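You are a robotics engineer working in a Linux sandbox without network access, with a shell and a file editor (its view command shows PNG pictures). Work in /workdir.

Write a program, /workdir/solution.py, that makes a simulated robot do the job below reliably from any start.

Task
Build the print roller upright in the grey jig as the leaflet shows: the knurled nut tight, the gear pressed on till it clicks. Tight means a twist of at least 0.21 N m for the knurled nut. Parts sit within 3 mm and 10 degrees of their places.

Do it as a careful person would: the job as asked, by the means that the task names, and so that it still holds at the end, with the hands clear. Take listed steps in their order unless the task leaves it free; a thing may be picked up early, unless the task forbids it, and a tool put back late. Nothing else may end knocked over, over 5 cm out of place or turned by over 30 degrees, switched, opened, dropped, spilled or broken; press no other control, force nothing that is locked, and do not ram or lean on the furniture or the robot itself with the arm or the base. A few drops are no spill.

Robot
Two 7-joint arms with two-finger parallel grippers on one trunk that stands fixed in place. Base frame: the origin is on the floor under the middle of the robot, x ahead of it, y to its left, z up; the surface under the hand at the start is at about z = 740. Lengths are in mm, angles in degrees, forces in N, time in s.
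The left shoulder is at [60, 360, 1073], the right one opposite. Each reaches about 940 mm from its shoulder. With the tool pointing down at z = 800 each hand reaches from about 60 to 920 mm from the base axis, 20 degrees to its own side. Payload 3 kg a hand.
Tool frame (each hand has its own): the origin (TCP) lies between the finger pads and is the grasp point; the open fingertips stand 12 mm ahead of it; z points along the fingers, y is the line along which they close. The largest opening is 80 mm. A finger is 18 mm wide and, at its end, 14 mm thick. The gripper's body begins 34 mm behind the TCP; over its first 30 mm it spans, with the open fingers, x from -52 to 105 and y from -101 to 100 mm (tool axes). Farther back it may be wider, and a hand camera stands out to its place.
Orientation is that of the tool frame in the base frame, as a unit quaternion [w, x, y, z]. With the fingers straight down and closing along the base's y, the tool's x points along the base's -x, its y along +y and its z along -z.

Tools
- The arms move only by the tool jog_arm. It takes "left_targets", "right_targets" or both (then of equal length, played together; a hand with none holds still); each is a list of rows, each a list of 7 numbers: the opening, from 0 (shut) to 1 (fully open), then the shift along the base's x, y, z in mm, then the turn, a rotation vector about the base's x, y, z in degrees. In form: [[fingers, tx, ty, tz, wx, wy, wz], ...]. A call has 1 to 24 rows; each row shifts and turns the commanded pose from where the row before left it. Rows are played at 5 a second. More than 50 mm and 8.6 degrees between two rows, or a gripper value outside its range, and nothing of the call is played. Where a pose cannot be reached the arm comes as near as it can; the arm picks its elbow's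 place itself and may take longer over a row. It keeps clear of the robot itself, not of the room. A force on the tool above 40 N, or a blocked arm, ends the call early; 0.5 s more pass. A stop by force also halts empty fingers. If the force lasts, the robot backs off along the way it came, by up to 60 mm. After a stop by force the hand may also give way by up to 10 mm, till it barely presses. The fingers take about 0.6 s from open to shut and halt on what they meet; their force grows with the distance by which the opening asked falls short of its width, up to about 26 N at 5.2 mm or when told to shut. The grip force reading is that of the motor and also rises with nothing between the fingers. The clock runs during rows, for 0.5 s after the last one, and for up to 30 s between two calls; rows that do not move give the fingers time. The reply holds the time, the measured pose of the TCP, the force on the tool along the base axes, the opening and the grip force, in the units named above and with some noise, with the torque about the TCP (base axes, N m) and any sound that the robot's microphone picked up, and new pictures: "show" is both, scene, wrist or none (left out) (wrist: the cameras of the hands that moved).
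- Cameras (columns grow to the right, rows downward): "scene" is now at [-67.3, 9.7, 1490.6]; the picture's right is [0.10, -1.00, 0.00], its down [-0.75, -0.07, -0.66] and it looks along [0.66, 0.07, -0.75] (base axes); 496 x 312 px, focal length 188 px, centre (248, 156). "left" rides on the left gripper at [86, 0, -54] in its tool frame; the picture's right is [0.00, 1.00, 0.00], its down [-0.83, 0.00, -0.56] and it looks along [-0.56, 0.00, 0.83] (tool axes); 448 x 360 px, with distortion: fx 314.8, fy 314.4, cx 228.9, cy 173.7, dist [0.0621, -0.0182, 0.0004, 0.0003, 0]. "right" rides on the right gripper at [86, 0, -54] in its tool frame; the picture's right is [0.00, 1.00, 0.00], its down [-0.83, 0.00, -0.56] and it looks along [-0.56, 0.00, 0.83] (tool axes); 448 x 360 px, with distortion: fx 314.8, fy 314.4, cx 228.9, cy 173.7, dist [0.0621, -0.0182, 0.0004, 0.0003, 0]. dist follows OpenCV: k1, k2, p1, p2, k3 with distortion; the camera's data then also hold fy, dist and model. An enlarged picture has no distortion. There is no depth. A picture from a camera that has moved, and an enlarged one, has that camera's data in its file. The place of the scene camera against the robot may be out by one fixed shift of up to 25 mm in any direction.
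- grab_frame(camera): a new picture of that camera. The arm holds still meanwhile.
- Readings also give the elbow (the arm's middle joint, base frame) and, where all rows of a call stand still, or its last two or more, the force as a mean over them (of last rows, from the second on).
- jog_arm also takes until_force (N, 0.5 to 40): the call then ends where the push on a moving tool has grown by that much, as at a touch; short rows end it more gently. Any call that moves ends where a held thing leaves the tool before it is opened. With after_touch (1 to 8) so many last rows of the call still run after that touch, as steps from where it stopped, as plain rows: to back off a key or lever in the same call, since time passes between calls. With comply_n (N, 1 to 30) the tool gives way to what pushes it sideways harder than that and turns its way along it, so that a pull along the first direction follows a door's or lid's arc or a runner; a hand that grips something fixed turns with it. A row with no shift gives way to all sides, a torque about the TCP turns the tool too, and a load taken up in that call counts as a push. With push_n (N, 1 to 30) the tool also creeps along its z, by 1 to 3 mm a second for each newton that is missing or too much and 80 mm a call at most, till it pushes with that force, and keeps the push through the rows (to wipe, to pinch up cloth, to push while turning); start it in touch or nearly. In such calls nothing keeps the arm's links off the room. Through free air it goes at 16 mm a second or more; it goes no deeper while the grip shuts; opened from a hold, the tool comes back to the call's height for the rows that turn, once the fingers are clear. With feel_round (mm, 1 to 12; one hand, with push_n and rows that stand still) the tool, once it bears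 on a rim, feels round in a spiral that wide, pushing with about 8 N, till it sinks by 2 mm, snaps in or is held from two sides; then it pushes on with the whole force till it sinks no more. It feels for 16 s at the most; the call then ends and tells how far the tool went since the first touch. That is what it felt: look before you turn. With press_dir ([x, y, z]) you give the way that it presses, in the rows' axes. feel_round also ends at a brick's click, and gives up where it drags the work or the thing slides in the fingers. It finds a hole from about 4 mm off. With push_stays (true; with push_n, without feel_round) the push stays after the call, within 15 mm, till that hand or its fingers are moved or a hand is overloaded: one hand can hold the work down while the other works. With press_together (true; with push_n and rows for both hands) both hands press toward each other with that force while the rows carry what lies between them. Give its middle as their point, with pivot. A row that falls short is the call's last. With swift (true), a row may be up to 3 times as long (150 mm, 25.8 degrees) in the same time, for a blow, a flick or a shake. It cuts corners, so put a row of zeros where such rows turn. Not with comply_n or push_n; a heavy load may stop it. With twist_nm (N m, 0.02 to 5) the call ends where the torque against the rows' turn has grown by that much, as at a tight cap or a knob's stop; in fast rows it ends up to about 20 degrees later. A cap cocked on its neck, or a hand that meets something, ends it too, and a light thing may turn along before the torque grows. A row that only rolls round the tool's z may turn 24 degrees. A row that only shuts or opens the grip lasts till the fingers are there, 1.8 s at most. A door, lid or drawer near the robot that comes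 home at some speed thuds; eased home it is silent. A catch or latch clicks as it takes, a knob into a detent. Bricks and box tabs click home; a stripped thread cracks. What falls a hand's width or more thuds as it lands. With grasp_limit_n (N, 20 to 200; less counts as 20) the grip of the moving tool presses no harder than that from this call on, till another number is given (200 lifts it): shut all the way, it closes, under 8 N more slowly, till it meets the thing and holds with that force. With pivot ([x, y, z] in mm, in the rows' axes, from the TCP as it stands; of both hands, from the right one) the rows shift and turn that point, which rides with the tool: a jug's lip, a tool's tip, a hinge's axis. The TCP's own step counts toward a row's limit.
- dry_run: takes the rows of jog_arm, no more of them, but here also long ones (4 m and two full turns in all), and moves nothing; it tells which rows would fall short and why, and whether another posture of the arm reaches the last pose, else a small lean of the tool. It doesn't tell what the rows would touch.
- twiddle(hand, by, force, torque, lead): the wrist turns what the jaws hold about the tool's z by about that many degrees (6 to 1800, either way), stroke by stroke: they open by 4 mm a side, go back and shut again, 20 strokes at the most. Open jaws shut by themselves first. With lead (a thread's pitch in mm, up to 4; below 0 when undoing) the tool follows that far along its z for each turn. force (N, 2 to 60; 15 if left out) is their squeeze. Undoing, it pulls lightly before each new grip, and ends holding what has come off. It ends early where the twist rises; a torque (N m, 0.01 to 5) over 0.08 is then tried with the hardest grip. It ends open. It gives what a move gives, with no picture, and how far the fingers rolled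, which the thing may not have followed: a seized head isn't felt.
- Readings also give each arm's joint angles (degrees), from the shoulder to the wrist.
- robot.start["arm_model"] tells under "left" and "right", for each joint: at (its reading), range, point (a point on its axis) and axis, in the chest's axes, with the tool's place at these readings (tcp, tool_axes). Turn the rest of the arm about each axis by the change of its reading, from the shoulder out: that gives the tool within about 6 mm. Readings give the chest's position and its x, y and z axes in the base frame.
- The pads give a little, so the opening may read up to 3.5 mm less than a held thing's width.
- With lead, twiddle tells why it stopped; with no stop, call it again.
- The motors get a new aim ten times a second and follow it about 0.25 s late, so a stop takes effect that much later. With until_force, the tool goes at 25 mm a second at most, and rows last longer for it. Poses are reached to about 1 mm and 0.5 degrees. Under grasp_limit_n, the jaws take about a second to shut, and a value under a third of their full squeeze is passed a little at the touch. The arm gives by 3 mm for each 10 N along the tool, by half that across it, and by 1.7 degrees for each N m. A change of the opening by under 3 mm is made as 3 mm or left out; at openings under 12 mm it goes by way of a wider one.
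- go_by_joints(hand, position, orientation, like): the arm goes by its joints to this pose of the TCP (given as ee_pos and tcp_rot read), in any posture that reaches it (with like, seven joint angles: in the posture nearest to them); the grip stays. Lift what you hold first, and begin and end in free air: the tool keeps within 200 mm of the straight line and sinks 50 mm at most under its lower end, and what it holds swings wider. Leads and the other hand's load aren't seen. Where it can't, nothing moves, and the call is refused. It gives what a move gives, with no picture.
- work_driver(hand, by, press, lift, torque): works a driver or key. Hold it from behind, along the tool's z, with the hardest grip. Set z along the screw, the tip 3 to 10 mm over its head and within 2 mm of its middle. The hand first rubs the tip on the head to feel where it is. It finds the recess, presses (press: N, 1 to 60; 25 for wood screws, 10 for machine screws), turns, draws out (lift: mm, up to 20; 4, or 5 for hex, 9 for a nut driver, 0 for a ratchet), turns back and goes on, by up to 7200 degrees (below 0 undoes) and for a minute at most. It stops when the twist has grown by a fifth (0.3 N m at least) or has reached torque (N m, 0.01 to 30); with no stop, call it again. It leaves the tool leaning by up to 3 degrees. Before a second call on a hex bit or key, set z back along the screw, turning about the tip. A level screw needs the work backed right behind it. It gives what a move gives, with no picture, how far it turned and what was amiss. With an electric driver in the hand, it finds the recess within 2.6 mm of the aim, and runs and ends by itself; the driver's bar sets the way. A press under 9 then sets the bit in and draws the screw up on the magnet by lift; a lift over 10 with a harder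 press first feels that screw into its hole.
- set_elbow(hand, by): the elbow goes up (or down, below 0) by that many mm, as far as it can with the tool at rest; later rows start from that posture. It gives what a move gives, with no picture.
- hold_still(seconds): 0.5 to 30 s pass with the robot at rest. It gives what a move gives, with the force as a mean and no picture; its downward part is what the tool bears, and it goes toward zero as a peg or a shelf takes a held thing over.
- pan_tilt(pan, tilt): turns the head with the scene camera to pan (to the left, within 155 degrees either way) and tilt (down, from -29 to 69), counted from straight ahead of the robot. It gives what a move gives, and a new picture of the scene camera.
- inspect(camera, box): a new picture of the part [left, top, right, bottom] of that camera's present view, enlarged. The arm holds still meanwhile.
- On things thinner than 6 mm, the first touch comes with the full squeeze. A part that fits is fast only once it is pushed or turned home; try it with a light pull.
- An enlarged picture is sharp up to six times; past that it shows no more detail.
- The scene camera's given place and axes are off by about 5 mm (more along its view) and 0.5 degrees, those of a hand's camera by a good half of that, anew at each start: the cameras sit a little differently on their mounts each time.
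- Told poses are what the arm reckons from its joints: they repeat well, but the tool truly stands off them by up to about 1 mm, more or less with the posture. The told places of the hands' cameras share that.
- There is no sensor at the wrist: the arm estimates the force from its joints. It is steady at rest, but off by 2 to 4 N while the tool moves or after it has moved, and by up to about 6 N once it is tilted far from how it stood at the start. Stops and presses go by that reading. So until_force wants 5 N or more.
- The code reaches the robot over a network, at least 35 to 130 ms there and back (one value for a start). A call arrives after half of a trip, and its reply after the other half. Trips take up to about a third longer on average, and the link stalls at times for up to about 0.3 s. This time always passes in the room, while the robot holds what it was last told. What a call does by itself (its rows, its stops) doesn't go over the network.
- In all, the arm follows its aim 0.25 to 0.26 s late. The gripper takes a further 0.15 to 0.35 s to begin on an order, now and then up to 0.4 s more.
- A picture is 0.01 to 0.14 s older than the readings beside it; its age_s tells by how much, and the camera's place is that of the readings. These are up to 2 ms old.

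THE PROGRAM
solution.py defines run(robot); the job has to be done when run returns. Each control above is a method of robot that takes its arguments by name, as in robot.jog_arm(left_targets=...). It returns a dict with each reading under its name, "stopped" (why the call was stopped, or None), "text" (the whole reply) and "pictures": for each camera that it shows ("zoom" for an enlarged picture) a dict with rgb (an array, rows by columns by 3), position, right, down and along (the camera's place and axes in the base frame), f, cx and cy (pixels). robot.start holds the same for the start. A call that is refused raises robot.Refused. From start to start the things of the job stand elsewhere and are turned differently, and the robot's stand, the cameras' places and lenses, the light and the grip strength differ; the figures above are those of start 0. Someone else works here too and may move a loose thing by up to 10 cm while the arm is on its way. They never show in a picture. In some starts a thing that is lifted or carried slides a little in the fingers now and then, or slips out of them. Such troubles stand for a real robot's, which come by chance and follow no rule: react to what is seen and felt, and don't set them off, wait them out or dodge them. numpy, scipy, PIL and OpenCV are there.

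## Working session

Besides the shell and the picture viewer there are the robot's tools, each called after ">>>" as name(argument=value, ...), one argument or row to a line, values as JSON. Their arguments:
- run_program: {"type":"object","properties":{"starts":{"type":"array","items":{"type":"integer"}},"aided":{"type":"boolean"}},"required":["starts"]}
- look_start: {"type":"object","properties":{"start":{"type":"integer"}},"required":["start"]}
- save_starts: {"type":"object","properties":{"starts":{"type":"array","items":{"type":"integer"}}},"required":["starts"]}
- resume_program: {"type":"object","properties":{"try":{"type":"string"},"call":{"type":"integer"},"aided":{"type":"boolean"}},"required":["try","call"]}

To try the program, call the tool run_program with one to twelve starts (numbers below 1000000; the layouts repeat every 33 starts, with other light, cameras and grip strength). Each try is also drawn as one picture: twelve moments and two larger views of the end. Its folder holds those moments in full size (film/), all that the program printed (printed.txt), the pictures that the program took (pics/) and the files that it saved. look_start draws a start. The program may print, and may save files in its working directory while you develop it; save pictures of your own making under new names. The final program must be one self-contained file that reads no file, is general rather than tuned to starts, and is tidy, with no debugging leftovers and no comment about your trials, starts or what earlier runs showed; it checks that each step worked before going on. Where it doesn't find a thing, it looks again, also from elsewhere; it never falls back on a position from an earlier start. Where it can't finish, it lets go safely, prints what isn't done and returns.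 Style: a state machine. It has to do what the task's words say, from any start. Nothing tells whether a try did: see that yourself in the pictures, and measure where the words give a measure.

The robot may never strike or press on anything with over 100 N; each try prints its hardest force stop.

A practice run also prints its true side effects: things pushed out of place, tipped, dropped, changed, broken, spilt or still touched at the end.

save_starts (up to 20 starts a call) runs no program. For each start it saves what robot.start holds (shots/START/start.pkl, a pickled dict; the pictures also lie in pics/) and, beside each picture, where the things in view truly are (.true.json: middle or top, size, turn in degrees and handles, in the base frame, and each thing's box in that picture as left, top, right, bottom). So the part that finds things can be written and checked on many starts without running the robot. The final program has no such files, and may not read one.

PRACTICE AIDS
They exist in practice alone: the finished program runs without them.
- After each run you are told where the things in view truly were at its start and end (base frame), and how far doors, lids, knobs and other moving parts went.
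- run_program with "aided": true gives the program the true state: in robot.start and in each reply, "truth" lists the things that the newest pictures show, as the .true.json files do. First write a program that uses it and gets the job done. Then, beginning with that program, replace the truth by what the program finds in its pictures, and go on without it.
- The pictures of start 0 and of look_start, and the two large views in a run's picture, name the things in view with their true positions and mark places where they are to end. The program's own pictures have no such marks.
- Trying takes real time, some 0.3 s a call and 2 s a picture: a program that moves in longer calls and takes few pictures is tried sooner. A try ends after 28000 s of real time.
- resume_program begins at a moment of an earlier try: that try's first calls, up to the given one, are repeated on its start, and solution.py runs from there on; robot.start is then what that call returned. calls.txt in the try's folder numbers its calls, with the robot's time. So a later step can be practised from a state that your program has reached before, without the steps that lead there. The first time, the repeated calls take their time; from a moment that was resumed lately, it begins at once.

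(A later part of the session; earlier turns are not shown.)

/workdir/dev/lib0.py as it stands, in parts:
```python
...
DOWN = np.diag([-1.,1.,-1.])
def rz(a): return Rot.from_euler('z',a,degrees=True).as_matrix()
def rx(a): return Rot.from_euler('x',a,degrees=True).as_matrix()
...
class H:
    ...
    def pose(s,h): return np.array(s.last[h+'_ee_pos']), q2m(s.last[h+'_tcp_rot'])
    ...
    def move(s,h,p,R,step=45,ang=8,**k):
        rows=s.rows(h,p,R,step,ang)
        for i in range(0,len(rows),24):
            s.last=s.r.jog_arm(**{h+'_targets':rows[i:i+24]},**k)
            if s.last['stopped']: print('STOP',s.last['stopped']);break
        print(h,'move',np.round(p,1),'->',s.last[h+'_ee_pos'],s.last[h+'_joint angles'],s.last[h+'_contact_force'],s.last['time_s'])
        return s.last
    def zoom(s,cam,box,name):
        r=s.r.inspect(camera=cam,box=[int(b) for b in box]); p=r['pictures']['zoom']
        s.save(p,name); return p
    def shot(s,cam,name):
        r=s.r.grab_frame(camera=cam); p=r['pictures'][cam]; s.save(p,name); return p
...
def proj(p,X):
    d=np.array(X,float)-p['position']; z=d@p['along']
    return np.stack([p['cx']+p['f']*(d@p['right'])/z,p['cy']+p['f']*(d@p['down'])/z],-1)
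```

```bash
cd /workdir; ls -R runs/004_start0; head -40 runs/004_start0/printed.txt; cat runs/004_start0/calls.txt | cut -c1-300
```

```text
runs/004_start0:
calls.txt
film
film.png
leaf.pkl
leaf.png
leaf00.pkl
leaf00.png
leaf01.pkl
leaf01.png
leaf02.pkl
leaf02.png
leaf10.pkl
leaf10.png
leaf11.pkl
leaf11.png
leaf12.pkl
leaf12.png
leaf20.pkl
leaf20.png
leaf21.pkl
leaf21.png
leaf22.pkl
leaf22.png
pics
printed.txt
scene.pkl
scene.png
solution.py

runs/004_start0/film:
00_0s.png
01_0s.png
02_5s.png
03_5s.png
04_5s.png
05_5s.png
06_6s.png
07_6s.png
08_6s.png
09_6s.png
10_6s.png
11_6s.png

runs/004_start0/pics:
000_left.json
000_left.png
000_right.json
000_right.png
000_scene.json
000_scene.png
003_right.json
003_right.png
004_zoom.json
004_zoom.png
005_zoom.json
005_zoom.png
007_zoom.json
007_zoom.png
008_zoom.json
008_zoom.png
009_zoom.json
009_zoom.png
010_zoom.json
010_zoom.png
011_zoom.json
011_zoom.png
012_zoom.json
012_zoom.png
013_zoom.json
013_zoom.png
014_zoom.json
014_zoom.png
015_scene.json
015_scene.png
left move [ 300  450 1150] -> [300.6, 449.5, 1149.6] [-6.4, -58.5, -9.7, 153.0, -8.1, 85.0, -11.0] [-1.4, -1.1, -1.4] 1.8
right move [ 700  100 1030] -> [700.1, 100.4, 1030.3] [17.7, 41.6, 20.8, 71.1, 9.0, 55.8, -62.3] [0.7, -4.0, -0.2] 4.9
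time_s: 4.9
left_ee_pos: [300.5, 449.6, 1149.9]
left_tcp_rot: [0.0, 0.0, 1.0, 0.0]
left_contact_force: [-2.1, -0.7, -1.1]
left_wrist_torque: [0.02, -0.2, 0.05]
left_width: 79.9
left_grasp_force: 0.1
left_joint angles: [-6.5, -58.4, -9.6, 152.9, -8.2, 85.2, -10.9]
left_elbow: [-167.0, 348.0, 1308.0]
right_ee_pos: [700.1, 100.4, 1030.3]
right_tcp_rot: [0.154, -0.69, 0.69, 0.154]
right_contact_force: [0.7, -4.0, -0.2]
right_wrist_torque: [0.55, -0.02, 0.03]
right_width: 79.9
right_grasp_force: 0.1
right_joint angles: [17.7, 41.6, 20.8, 71.1, 9.0, 55.8, -62.3]
right_elbow: [306.0, -250.9, 1258.1]
right joints allow a turn about the tool's z of: [190.0, -160.0]
chest position: [0.1, -0.2, 1073.0]
chest axes: [[1.0, 0.0001, -0.0001], [-0.0001, 1.0, 0.0], [0.0001, 0.0, 1.0]]
head pan, tilt: [5.7, 48.6]
leaf (360, 448, 3) {'position': array([ 700.3,   -1.2, 1042.3]), 'right': array([-1.    ,  0.0016,  0.0012]), 'down': array([0.0018, 0.5099, 0.8603]), 'along': array([ 7.000e-04,  8.603e-01, -5.099e-01]), 'f': 314.8, 'cx': 228.9, 'cy': 173.7, 'fy': 314.4, 'dist': array([ 0.0621, -0.0182,  0.0004,  0.0003,  0.    ]), 'model': 'radial', 'age_s': 0.028}
leaf00 (358, 448, 3) {'position': array([ 700.2,   -1.2, 1042.7]), 'right': array([-1.0e+00,  2.3e-03,  6.0e-04]), 'down': array([0.0017, 0.5094, 0.8606]), 'along': array([ 0.0016,  0.8606, -0.5094]), 'f': 847.7, 'cx': 604.8, 'cy': 460.1, 'age_s': 0.042}
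leaf01 (358, 448, 3) {'position': array([ 700.1,   -1.3, 1043. ]), 'right': array([-1.0e+00,  2.5e-03,  1.0e-04]), 'down': array([0.0014, 0.5092, 0.8606]), 'along': array([ 0.0021,  0.8606, -0.5092]), 'f': 843.9, 'cx': 236.9, 'cy': 460.2, 'age_s': 0.035}
leaf02 (358, 448, 3) {'position': array([ 700.1,   -1.4, 1042.9]), 'right': array([-1.0e+00,  2.8e-03,  3.0e-04]), 'down': array([0.0017, 0.5091, 0.8606]), 'along': array([ 0.0022,  0.8606, -0.5091]), 'f': 847.7, 'cx': -131.3, 'cy': 460.1, 'age_s': 0.049}
leaf10 (358, 448, 3) {'position': array([ 700.1,   -1.4, 1042.8]), 'right': array([-1.e+00,  3.e-03,  4.e-04]), 'down': array([0.0019, 0.5091, 0.8606]), 'along': array([ 0.0023,  0.8606, -0.5091]), 'f': 838.9, 'cx': 601.9, 'cy': 169.1, 'age_s': 0.042}
leaf11 (358, 448, 3) {'position': array([ 700. ,   -1.4, 1042.8]), 'right': array([-1.0e+00,  3.1e-03,  4.0e-04]), 'down': array([0.0019, 0.5091, 0.8607]), 'along': array([ 0.0024,  0.8607, -0.5091]), 'f': 836.8, 'cx': 236.9, 'cy': 169.1, 'age_s': 0.046}
leaf12 (358, 448, 3) {'position': array([ 700. ,   -1.4, 1042.9]), 'right': array([-1.0e+00,  3.2e-03,  4.0e-04]), 'down': array([0.002 , 0.509 , 0.8607]), 'along': array([ 0.0025,  0.8607, -0.509 ]), 'f': 838.3, 'cx': -128.3, 'cy': 169.2, 'age_s': 0.049}
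leaf20 (358, 448, 3) {'position': array([ 700. ,   -1.4, 1042.9]), 'right': array([-1.0e+00,  3.3e-03,  3.0e-04]), 'down': array([0.002 , 0.509 , 0.8607]), 'along': array([ 0.0026,  0.8607, -0.509 ]), 'f': 849.3, 'cx': 605.3, 'cy': -121.7, 'age_s': 0.019}
leaf21 (358, 448, 3) {'position': array([ 700. ,   -1.4, 1042.9]), 'right': array([-1.0e+00,  3.3e-03,  3.0e-04]), 'down': array([0.002 , 0.509 , 0.8607]), 'along': array([ 0.0026,  0.8607, -0.509 ]), 'f': 844.3, 'cx': 236.9, 'cy': -121.6, 'age_s': 0.023}
leaf22 (358, 448, 3) {'position': array([ 700. ,   -1.3, 1042.9]), 'right': array([-1.0e+00,  3.3e-03,  3.0e-04]), 'down': array([0.002 , 0.509 , 0.8607]), 'along': array([ 0.0026,  0.8607, -0.509 ]), 'f': 848.7, 'cx': -131.5, 'cy': -121.6, 'age_s': 0.049}
6.20 times; it has an f, cx and cy of its own dict_keys(['stopped', 'text', '6.20 times; it has an f, cx and cy of its own', 'truth', 'pictures'])
scene (312, 496, 3) {'position': array([ -67.3,    9.6, 1490.6]), 'right': array([ 0.099 , -0.9951,  0.    ]), 'down': array([-0.7461, -0.0742, -0.6617]), 'along': array([ 0.6585,  0.0655, -0.7497]), 'f': 188.1, 'cx': 248.0, 'cy': 156.0, 'age_s': 0.035}
1 1.8 s jog_arm
2 4.9 s jog_arm
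3 4.9 s grab_frame
4 5.0 s inspect
5 5.1 s inspect
6 5.1 s inspect
7 5.2 s inspect
8 5.3 s inspect
9 5.3 s inspect
10 5.4 s inspect
11 5.5 s inspect
12 5.5 s inspect
13 5.6 s inspect
14 5.7 s grab_frame
```

View /workdir/runs/004_start0/film.png

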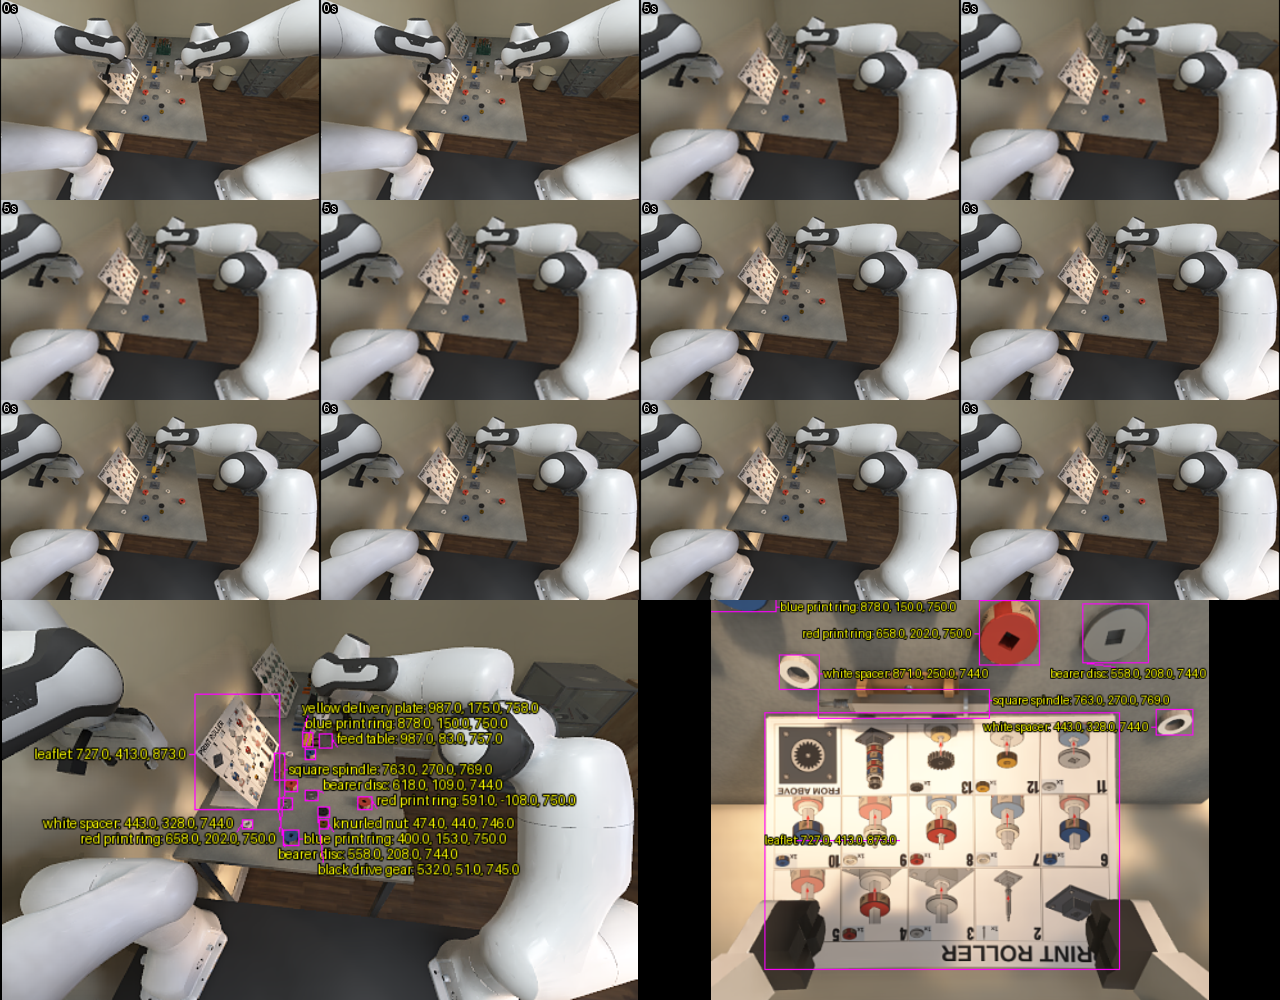

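```bash
cd /workdir; cat dev/lib0.py > solution.py; cat >> solution.py <<'E'
def run(robot):
    h=H(robot)
    tr=robot.start['truth']; print(type(tr), tr if not isinstance(tr,list) else tr[0])
    h.move('left',[300,450,1150],DOWN)
    r=robot.grab_frame(camera='scene')
    L=[t for t in r['truth'] if t['name']=='leaflet'][0]['centre']
    R=rx(35)@rz(90)@DOWN
    h.move('right',[L[0],L[1]-300,1080],R)
    h.last=robot.hold_still(seconds=1)
    p=h.shot('right','leaf')
    for i in range(4):
        for j in range(5):
            h.zoom('right',[45+j*72,20+i*58,45+j*72+80,20+i*58+64],f'leaf{i}{j}')
E
```

```text
(no output)
```

>>> run_program(
  starts=[0],
  aided=true,
)

```text
start 0: the program crashed; ended at 2 s after 2 calls; force stops 0; side effects: none; picture: runs/005_start0/film.png
truly, at the start (base frame, mm): square spindle middle [763.0, 270.0, 769.0], turned 0.0 degrees; bearer disc middle [618.0, 109.0, 744.0], turned -75.0 degrees; red print ring middle [591.0, -108.0, 750.0], turned -66.0 degrees; white spacer middle [698.0, 13.0, 744.0], turned -93.0 degrees; blue print ring middle [400.0, 153.0, 750.0], turned 72.0 degrees; white spacer middle [443.0, 328.0, 744.0], turned -161.0 degrees; red print ring middle [658.0, 202.0, 750.0], turned 61.0 degrees; white spacer middle [871.0, 250.0, 744.0], turned -33.0 degrees; blue print ring middle [878.0, 150.0, 750.0], turned -6.0 degrees; bearer disc middle [558.0, 208.0, 744.0], turned 97.0 degrees; knurled nut middle [474.0, 44.0, 746.0], turned 86.0 degrees; black drive gear middle [532.0, 51.0, 745.0], turned -94.0 degrees; leaflet middle [727.0, 413.0, 873.0], turned 1.0 degrees
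truly, at the end (base frame, mm): square spindle middle [763.0, 270.0, 769.0], turned 0.0 degrees; bearer disc middle [618.0, 109.0, 744.0], turned -75.0 degrees; red print ring middle [591.0, -108.0, 750.0], turned -66.0 degrees; white spacer middle [698.0, 13.0, 744.0], turned -93.0 degrees; blue print ring middle [400.0, 153.0, 750.0], turned 72.0 degrees; white spacer middle [443.0, 328.0, 744.0], turned -161.0 degrees; red print ring middle [658.0, 202.0, 750.0], turned 61.0 degrees; white spacer middle [871.0, 250.0, 744.0], turned -33.0 degrees; blue print ring middle [878.0, 150.0, 750.0], turned -6.0 degrees; bearer disc middle [558.0, 208.0, 744.0], turned 97.0 degrees; knurled nut middle [474.0, 44.0, 746.0], turned 86.0 degrees; black drive gear middle [532.0, 51.0, 745.0], turned -94.0 degrees
<class 'list'> {'name': 'square spindle', 'centre': [763.0, 270.0, 769.0], 'size': [28.0, 28.0, 180.0], 'yaw': 0.0, 'tilt': 90, 'foot_top_z': [755.0, 783.0]}
left move [ 300  450 1150] -> [300.7, 449.4, 1149.7] [-6.4, -58.5, -9.8, 153.0, -8.1, 85.0, -11.0] [-0.5, -2.5, -1.3] 1.8
Traceback (most recent call last):
  File "solution.py", line 40, in run
    L=[t for t in r['truth'] if t['name']=='leaflet'][0]['centre']
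      ~~~~~~~~~~~~~~~~~~~~~~~~~~~~~~~~~~~~~~~~~~~~~~~^^^
IndexError: list index out of range
```

```bash
cd /workdir; cat dev/lib0.py > solution.py; cat >> solution.py <<'E'
def run(robot):
    h=H(robot)
    tr=robot.start['truth']
    h.move('left',[300,450,1150],DOWN)
    L=[t for t in tr if t['name']=='leaflet'][0]['centre']
    R=rx(35)@rz(90)@DOWN
    h.move('right',[L[0],L[1]-300,1080],R)
    h.last=robot.hold_still(seconds=1)
    p=h.shot('right','leaf')
    for i in range(4):
        for j in range(5):
            h.zoom('right',[45+j*72,20+i*58,45+j*72+80,20+i*58+64],f'leaf{i}{j}')
E
```

```text
(no output)
```

>>> run_program(
  starts=[0],
  aided=true,
)

```text
start 0: the program ran to its end; ended at 8 s after 24 calls; force stops 0; side effects: none; picture: runs/006_start0/film.png
truly, at the start (base frame, mm): square spindle middle [763.0, 270.0, 769.0], turned 0.0 degrees; bearer disc middle [618.0, 109.0, 744.0], turned -75.0 degrees; red print ring middle [591.0, -108.0, 750.0], turned -66.0 degrees; white spacer middle [698.0, 13.0, 744.0], turned -93.0 degrees; blue print ring middle [400.0, 153.0, 750.0], turned 72.0 degrees; white spacer middle [443.0, 328.0, 744.0], turned -161.0 degrees; red print ring middle [658.0, 202.0, 750.0], turned 61.0 degrees; white spacer middle [871.0, 250.0, 744.0], turned -33.0 degrees; blue print ring middle [878.0, 150.0, 750.0], turned -6.0 degrees; bearer disc middle [558.0, 208.0, 744.0], turned 97.0 degrees; knurled nut middle [474.0, 44.0, 746.0], turned 86.0 degrees; black drive gear middle [532.0, 51.0, 745.0], turned -94.0 degrees; leaflet middle [727.0, 413.0, 873.0], turned 1.0 degrees
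truly, at the end (base frame, mm): square spindle middle [763.0, 270.0, 769.0], turned 0.0 degrees; bearer disc middle [618.0, 109.0, 744.0], turned -75.0 degrees; red print ring middle [591.0, -108.0, 750.0], turned -66.0 degrees; white spacer middle [698.0, 13.0, 744.0], turned -93.0 degrees; blue print ring middle [400.0, 153.0, 750.0], turned 72.0 degrees; white spacer middle [443.0, 328.0, 744.0], turned -161.0 degrees; red print ring middle [658.0, 202.0, 750.0], turned 61.0 degrees; white spacer middle [871.0, 250.0, 744.0], turned -33.0 degrees; blue print ring middle [878.0, 150.0, 750.0], turned -6.0 degrees; bearer disc middle [558.0, 208.0, 744.0], turned 97.0 degrees; knurled nut middle [474.0, 44.0, 746.0], turned 86.0 degrees; black drive gear middle [532.0, 51.0, 745.0], turned -94.0 degrees; leaflet middle [727.0, 413.0, 873.0], turned 1.0 degrees; feed table middle [987.0, 83.0, 757.0], turned 0.0 degrees; yellow delivery plate middle [987.0, 175.0, 758.0], turned 0.0 degrees
0e-04, 3.519e-01, 9.360e-01]), 'along': array([ 0.0028,  0.936 , -0.3519]), 'f': 1772.4, 'cx': 1022.9, 'cy': 210.9, 'age_s': 0.046}
leaf21 (358, 448, 3) {'position': array([ 727.6,   10.9, 1075.3]), 'right': array([-1.0e+00,  2.9e-03, -2.0e-04]), 'down': array([7.00e-04, 3.52e-01, 9.36e-01]), 'along': array([ 0.0028,  0.936 , -0.352 ]), 'f': 1761.0, 'cx': 623.9, 'cy': 210.9, 'age_s': 0.049}
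leaf22 (358, 448, 3) {'position': array([ 727.6,   10.9, 1075.3]), 'right': array([-1.0e+00,  2.9e-03, -2.0e-04]), 'down': array([8.00e-04, 3.52e-01, 9.36e-01]), 'along': array([ 0.0028,  0.936 , -0.352 ]), 'f': 1761.0, 'cx': 223.4, 'cy': 210.9, 'age_s': 0.043}
leaf23 (358, 448, 3) {'position': array([ 727.6,   10.9, 1075.3]), 'right': array([-1.0e+00,  2.9e-03, -2.0e-04]), 'down': array([7.00e-04, 3.52e-01, 9.36e-01]), 'along': array([ 0.0028,  0.936 , -0.352 ]), 'f': 1761.0, 'cx': -176.7, 'cy': 210.9, 'age_s': 0.036}
leaf24 (358, 448, 3) {'position': array([ 727.6,   10.9, 1075.3]), 'right': array([-1.0e+00,  2.9e-03, -2.0e-04]), 'down': array([7.00e-04, 3.52e-01, 9.36e-01]), 'along': array([ 0.0028,  0.936 , -0.352 ]), 'f': 1772.4, 'cx': -575.6, 'cy': 210.9, 'age_s': 0.04}
leaf30 (358, 448, 3) {'position': array([ 727.6,   10.9, 1075.3]), 'right': array([-1.0e+00,  2.9e-03, -2.0e-04]), 'down': array([7.00e-04, 3.52e-01, 9.36e-01]), 'along': array([ 0.0028,  0.936 , -0.352 ]), 'f': 1772.4, 'cx': 1022.1, 'cy': -112.1, 'age_s': 0.043}
leaf31 (358, 448, 3) {'position': array([ 727.6,   10.9, 1075.3]), 'right': array([-1.0e+00,  2.9e-03, -2.0e-04]), 'down': array([7.00e-04, 3.52e-01, 9.36e-01]), 'along': array([ 0.0028,  0.936 , -0.352 ]), 'f': 1767.8, 'cx': 624.9, 'cy': -113.2, 'age_s': 0.023}
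leaf32 (358, 448, 3) {'position': array([ 727.6,   10.9, 1075.3]), 'right': array([-1.0e+00,  2.9e-03, -2.0e-04]), 'down': array([7.00e-04, 3.52e-01, 9.36e-01]), 'along': array([ 0.0028,  0.936 , -0.352 ]), 'f': 1764.6, 'cx': 223.4, 'cy': -113.4, 'age_s': 0.05}
leaf33 (358, 448, 3) {'position': array([ 727.6,   10.9, 1075.3]), 'right': array([-1.0e+00,  2.9e-03, -2.0e-04]), 'down': array([7.00e-04, 3.52e-01, 9.36e-01]), 'along': array([ 0.0028,  0.936 , -0.352 ]), 'f': 1767.8, 'cx': -178.1, 'cy': -113.2, 'age_s': 0.02}
leaf34 (358, 448, 3) {'position': array([ 727.6,   10.9, 1075.3]), 'right': array([-1.0e+00,  2.9e-03, -2.0e-04]), 'down': array([8.000e-04, 3.519e-01, 9.360e-01]), 'along': array([ 0.0028,  0.936 , -0.3519]), 'f': 1774.6, 'cx': -575.5, 'cy': -112.3, 'age_s': 0.037}
```

```bash
cd /workdir; cat > dev/stitch.py <<'E'
import sys,glob,pickle,numpy as np,cv2
d=sys.argv[1]; F=1760
W,Hh=2200,1500
out=np.zeros((Hh,W,3),np.uint8)
for f in sorted(glob.glob(d+'/leaf??.pkl')):
    p=pickle.load(open(f,'rb')); s=F/p['f']
    M=np.array([[s,0,1100-s*p['cx']],[0,s,900-s*p['cy']]])
    w=cv2.warpAffine(p['rgb'],M,(W,Hh)); m=cv2.warpAffine(np.ones(p['rgb'].shape[:2],np.float32),M,(W,Hh))>0.99
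    out[m]=w[m]
out=out[::-1,::-1,::-1]
cv2.imwrite(sys.argv[2],out)
E
python3 dev/stitch.py runs/006_start0 dev/leaf0.png
```

```text
(no output)
```

View /workdir/dev/leaf0.png

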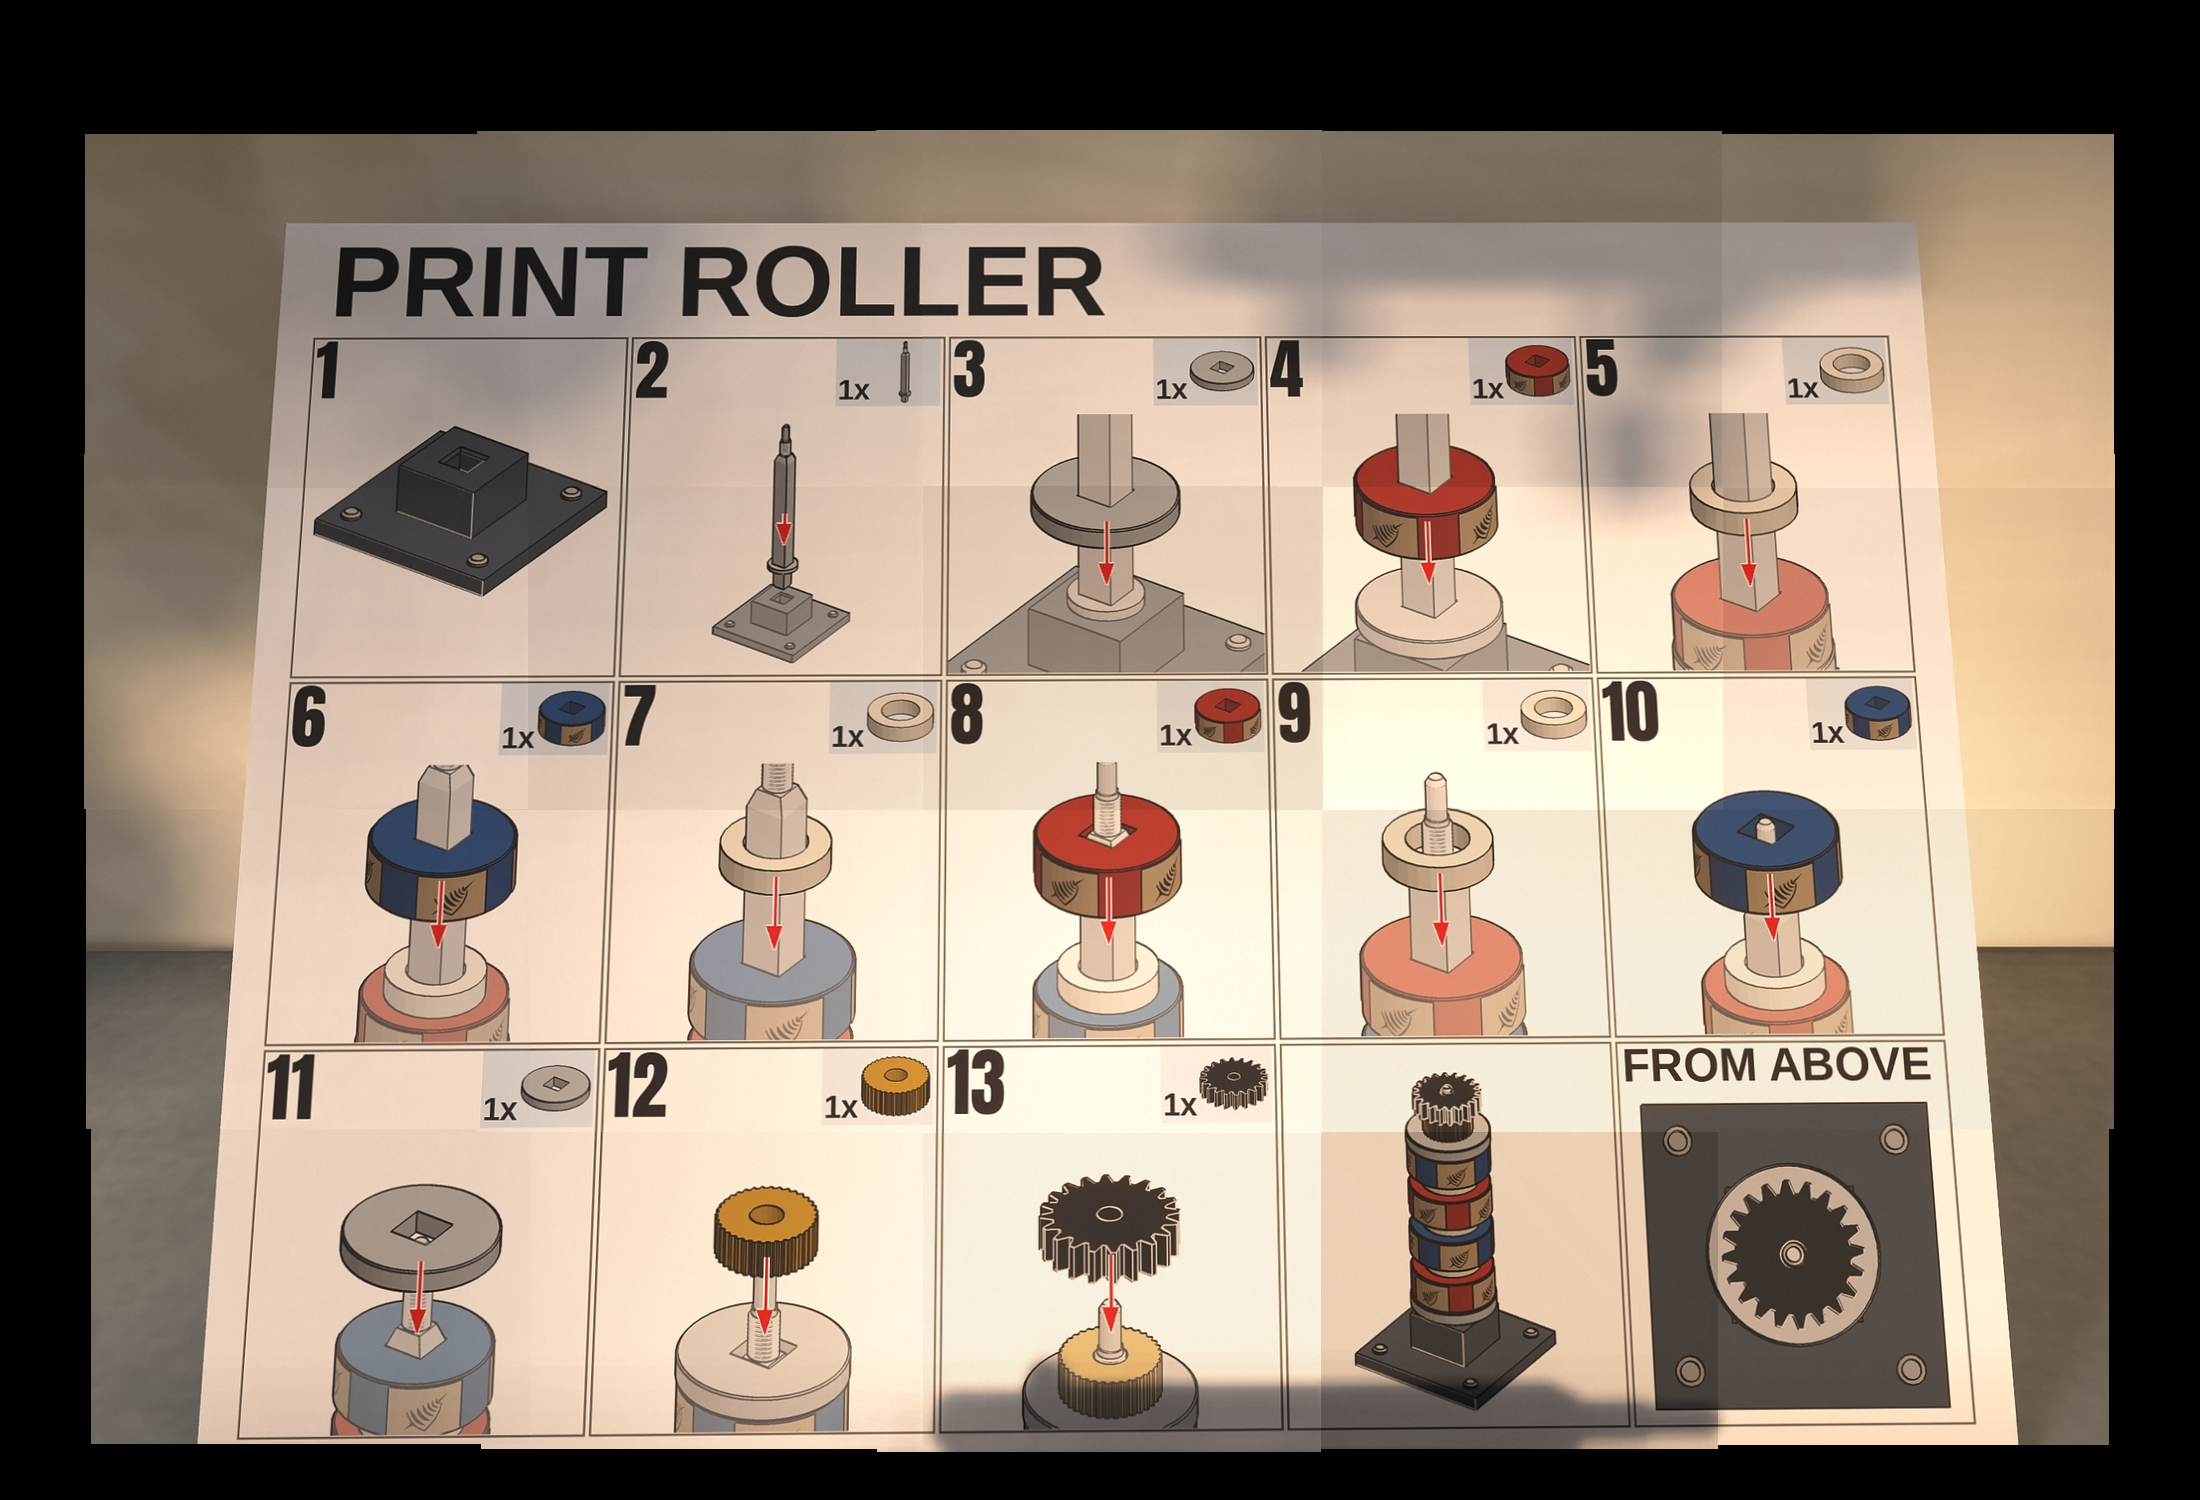

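```bash
cd /workdir; cat >> dev/lib0.py <<'E'
CAMP=np.array([86.,0,-54]); CAMA=np.array([-0.5604,0,0.8282])
def view_pose(X,R,dist):
    return np.array(X,float)-R@CAMA*dist-R@CAMP
def zoom_at(h,cam,X,half,name):
    p0,R=h.pose(cam)
    c=dict(position=p0+R@CAMP,along=R@CAMA,right=R[:,1],down=R@np.array([-0.8282,0,-0.5604]),f=314.8,cx=228.9,cy=173.7)
    u=proj(c,X); z=(np.array(X)-c['position'])@c['along']; w=max(half*314.8/z,30)
    return h.zoom(cam,[max(0,u[0]-w*1.244),max(0,u[1]-w),min(448,u[0]+w*1.244),min(360,u[1]+w)],name)
E
sed -i 's/        print(name,p\[.rgb.\].shape.*//' dev/lib0.py
cat dev/lib0.py > solution.py; cat >> solution.py <<'E'
def run(robot):
    h=H(robot)
    tr=robot.start['truth']
    h.move('left',[300,450,1150],DOWN)
    def look(X,R,d,name,half):
        h.move('right',view_pose(X,R,d),R); h.last=robot.hold_still(seconds=0.7)
        h.shot('right',name+'_w'); zoom_at(h,'right',X,half,name)
    look([591,-108,750],DOWN,200,'red',35)
    look([698,13,745],DOWN,200,'spacer',25)
    look([532,51,745],DOWN,200,'gear',30)
    look([474,44,745],DOWN,200,'nut',25)
    look([400,153,745],rz(40)@DOWN,200,'blue',35)
    look([618,109,745],rz(20)@DOWN,200,'disc',35)
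    look([750,140,760],DOWN,220,'jig',65)
    look([750,140,760],rz(90)@DOWN,220,'jig2',65)
    look([763,270,769],rx(10)@rz(90)@DOWN,250,'sp',85)
    for i,x in enumerate([700,763,826]): zoom_at(h,'right',[x,270,769],32,f'sp{i}')
    h.move('right',[700,100,1100],rz(45)@DOWN)
    look([700,270,769],rz(10)@DOWN,420,'spend',40)
    zoom_at(h,'right',[763,270,769],80,'spend2')
E
```

```text
(no output)
```

>>> run_program(
  starts=[0],
  aided=true,
)

```text
start 0: the program ran to its end; ended at 31 s after 46 calls; force stops 0; side effects: none; picture: runs/007_start0/film.png
truly, at the start (base frame, mm): square spindle middle [763.0, 270.0, 769.0], turned 0.0 degrees; bearer disc middle [618.0, 109.0, 744.0], turned -75.0 degrees; red print ring middle [591.0, -108.0, 750.0], turned -66.0 degrees; white spacer middle [698.0, 13.0, 744.0], turned -93.0 degrees; blue print ring middle [400.0, 153.0, 750.0], turned 72.0 degrees; white spacer middle [443.0, 328.0, 744.0], turned -161.0 degrees; red print ring middle [658.0, 202.0, 750.0], turned 61.0 degrees; white spacer middle [871.0, 250.0, 744.0], turned -33.0 degrees; blue print ring middle [878.0, 150.0, 750.0], turned -6.0 degrees; bearer disc middle [558.0, 208.0, 744.0], turned 97.0 degrees; knurled nut middle [474.0, 44.0, 746.0], turned 86.0 degrees; black drive gear middle [532.0, 51.0, 745.0], turned -94.0 degrees; leaflet middle [727.0, 413.0, 873.0], turned 1.0 degrees
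truly, at the end (base frame, mm): square spindle middle [763.0, 270.0, 769.0], turned 0.0 degrees; bearer disc middle [618.0, 109.0, 744.0], turned -75.0 degrees; white spacer middle [698.0, 13.0, 744.0], turned -93.0 degrees; blue print ring middle [400.0, 153.0, 750.0], turned 72.0 degrees; white spacer middle [443.0, 328.0, 744.0], turned -161.0 degrees; red print ring middle [658.0, 202.0, 750.0], turned 61.0 degrees; white spacer middle [871.0, 250.0, 744.0], turned -33.0 degrees; blue print ring middle [878.0, 150.0, 750.0], turned -6.0 degrees; bearer disc middle [558.0, 208.0, 744.0], turned 97.0 degrees; knurled nut middle [474.0, 44.0, 746.0], turned 86.0 degrees; black drive gear middle [532.0, 51.0, 745.0], turned -94.0 degrees; leaflet middle [727.0, 413.0, 873.0], turned 1.0 degrees
left move [ 300  450 1150] -> [300.7, 449.4, 1149.7] [-6.4, -58.5, -9.8, 153.0, -8.1, 85.0, -11.0] [-0.5, -2.5, -1.3] 1.8
right move [ 564.9 -108.   861.6] -> [564.4, -107.4, 862.2] [22.0, 21.1, 4.5, 124.3, -2.9, 34.8, 28.6] [-0.3, -1.3, 1.6] 3.1
right move [671.9  13.  856.6] -> [672.1, 12.5, 856.6] [27.7, 44.3, 4.6, 84.9, -4.3, 51.2, 33.7] [2.0, -1.3, 1.4] 5.8
right move [505.9  51.  856.6] -> [506.1, 50.7, 856.4] [36.2, 27.3, 6.6, 115.1, -5.4, 37.6, 46.4] [-0.6, -3.4, 1.5] 8.6
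right move [447.9  44.  856.6] -> [447.6, 43.7, 855.7] [38.2, 21.4, 7.8, 125.4, -5.2, 33.5, 49.9] [-0.8, -1.6, 1.2] 10.9
right move [380.  136.2 856.6] -> [380.0, 136.7, 857.1] [40.7, 26.2, 16.6, 118.2, -12.2, 37.2, 25.3] [-1.7, 0.4, 2.2] 14.2
right move [593.5 100.1 856.6] -> [593.3, 100.8, 857.3] [33.2, 42.3, 9.2, 89.0, -8.1, 49.3, 25.3] [-1.1, -1.8, 2.2] 17.1
right move [712.7 140.  888.2] -> [697.6, 134.5, 883.6] [36.3, 73.2, 4.9, 28.2, -4.7, 78.7, 36.3] [1.2, -2.8, 1.7] 19.9
right move [750.  102.7 888.2] -> [703.8, 128.6, 885.6] [35.9, 73.8, 4.6, 27.0, -4.4, 79.1, 23.8] [1.0, 0.7, 0.1] 22.3
right move [763.  190.1 910.3] -> [704.3, 130.7, 886.4] [35.9, 73.7, 4.9, 27.0, -4.6, 78.5, 20.4] [-0.4, -0.4, 0.7] 24.4
right move [ 700  100 1100] -> [699.5, 110.8, 1014.1] [35.8, 64.6, 2.0, 24.8, -1.6, 90.0, 2.3] [-0.6, 0.2, 0.8] 27.4
right move [ 552.9  244.1 1062.8] -> [552.7, 244.6, 1061.9] [51.5, 57.1, -2.0, 31.3, 1.4, 91.5, 40.8] [0.2, -1.4, 0.0] 29.3
```

```bash
cd /workdir; cat > dev/mont.py <<'E'
import sys,cv2,numpy as np
out=sys.argv[1]; cols=int(sys.argv[2]); fs=sys.argv[3:]
import os
S=float(os.environ.get('S',1))
ims=[cv2.imread(f) for f in fs]
W=max(i.shape[1] for i in ims);H=max(i.shape[0] for i in ims)
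t=[]
for f,i in zip(fs,ims):
    c=np.zeros((H,W,3),np.uint8);c[:i.shape[0],:i.shape[1]]=i
    if S!=1: c=cv2.resize(c,None,fx=S,fy=S,interpolation=cv2.INTER_AREA if S<1 else cv2.INTER_CUBIC)
    cv2.putText(c,'/'.join(f.replace('runs/','').replace('/pics','').split('/')[-2:])[:-4],(3,12),0,0.4,(0,255,255),1);t.append(c)
while len(t)%cols:t.append(np.zeros_like(t[0]))
cv2.imwrite(out,np.vstack([np.hstack(t[i:i+cols]) for i in range(0,len(t),cols)]))
E
cd runs/007_start0; python3 ../../dev/mont.py ../../dev/a.png 4 red.png spacer.png gear.png nut.png blue.png disc.png jig.png jig2.png spend.png spend2.png red_w.png jig_w.png
cd /workdir; cat > dev/reach.py <<'E'
import json,pickle,numpy as np
for s in range(33):
    th={}
    for c in ['scene','left','right']:
        for t in json.load(open(f'shots/{s}/pics/000_{c}.true.json'))['things']:
            th[(t['name'],tuple(t['centre']))]=t
    o=[]
    for k,t in sorted(th.items()):
        c=np.array(t['centre'][:2]); dl=np.linalg.norm(c-[60,360]); dr=np.linalg.norm(c-[60,-360])
        if t['name']=='leaflet':continue
        if t['tilt'] and t['name']!='square spindle': print('TILT',t)
        if dl>790 or dl<330:o.append(f"{t['name'][:4]} {dl:.0f}/{dr:.0f}")
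    print(s,len(th),o)
E
python3 dev/reach.py
```

```text
0 13 ['blue 845/964', 'whit 818/1015']
1 13 ['blac 265/623', 'red  882/901']
2 13 ['blac 329/665', 'blue 801/858', 'knur 307/565', 'red  893/804', 'whit 828/1044']
3 13 ['red  795/849']
4 13 ['whit 318/586', 'whit 313/683']
5 13 ['blue 879/919', 'red  810/776', 'red  846/981', 'whit 818/849']
6 13 ['blue 805/897', 'red  885/1106', 'whit 793/948']
7 13 ['whit 808/809']
8 13 ['bear 798/737', 'whit 874/931']
9 13 ['red  308/563']
10 13 ['blue 310/587', 'red  813/813']
11 13 ['blac 284/805', 'whit 831/1040']
12 12 ['blue 831/855', 'red  818/974', 'whit 861/815']
13 13 ['red  839/888', 'red  903/842', 'whit 871/991']
14 13 ['red  822/798', 'whit 293/639', 'whit 832/933']
15 12 ['red  846/905']
16 13 ['bear 279/659']
17 13 ['bear 323/571', 'blue 814/856']
18 13 ['blue 844/885']
19 12 ['blue 878/1027', 'whit 322/755', 'whit 880/1144']
20 13 ['blue 288/655']
21 13 ['blac 320/602', 'red  793/884', 'whit 813/1078']
22 13 ['blac 316/766', 'blue 274/587', 'red  807/919', 'whit 803/847']
23 13 ['whit 313/618']
24 13 ['blac 328/756', 'whit 306/636', 'whit 800/960']
25 13 ['bear 308/619', 'blue 804/860', 'red  812/788']
26 13 ['red  825/850', 'whit 879/1082']
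27 13 ['red  260/805', 'red  823/900', 'whit 869/876']
28 13 ['knur 825/814', 'whit 276/616', 'whit 814/898']
29 13 ['red  846/957', 'whit 797/1077']
30 12 ['knur 829/1015', 'whit 845/943']
31 13 ['red  905/852', 'whit 833/739', 'whit 801/961']
32 13 ['bear 262/713', 'blue 835/843']
```

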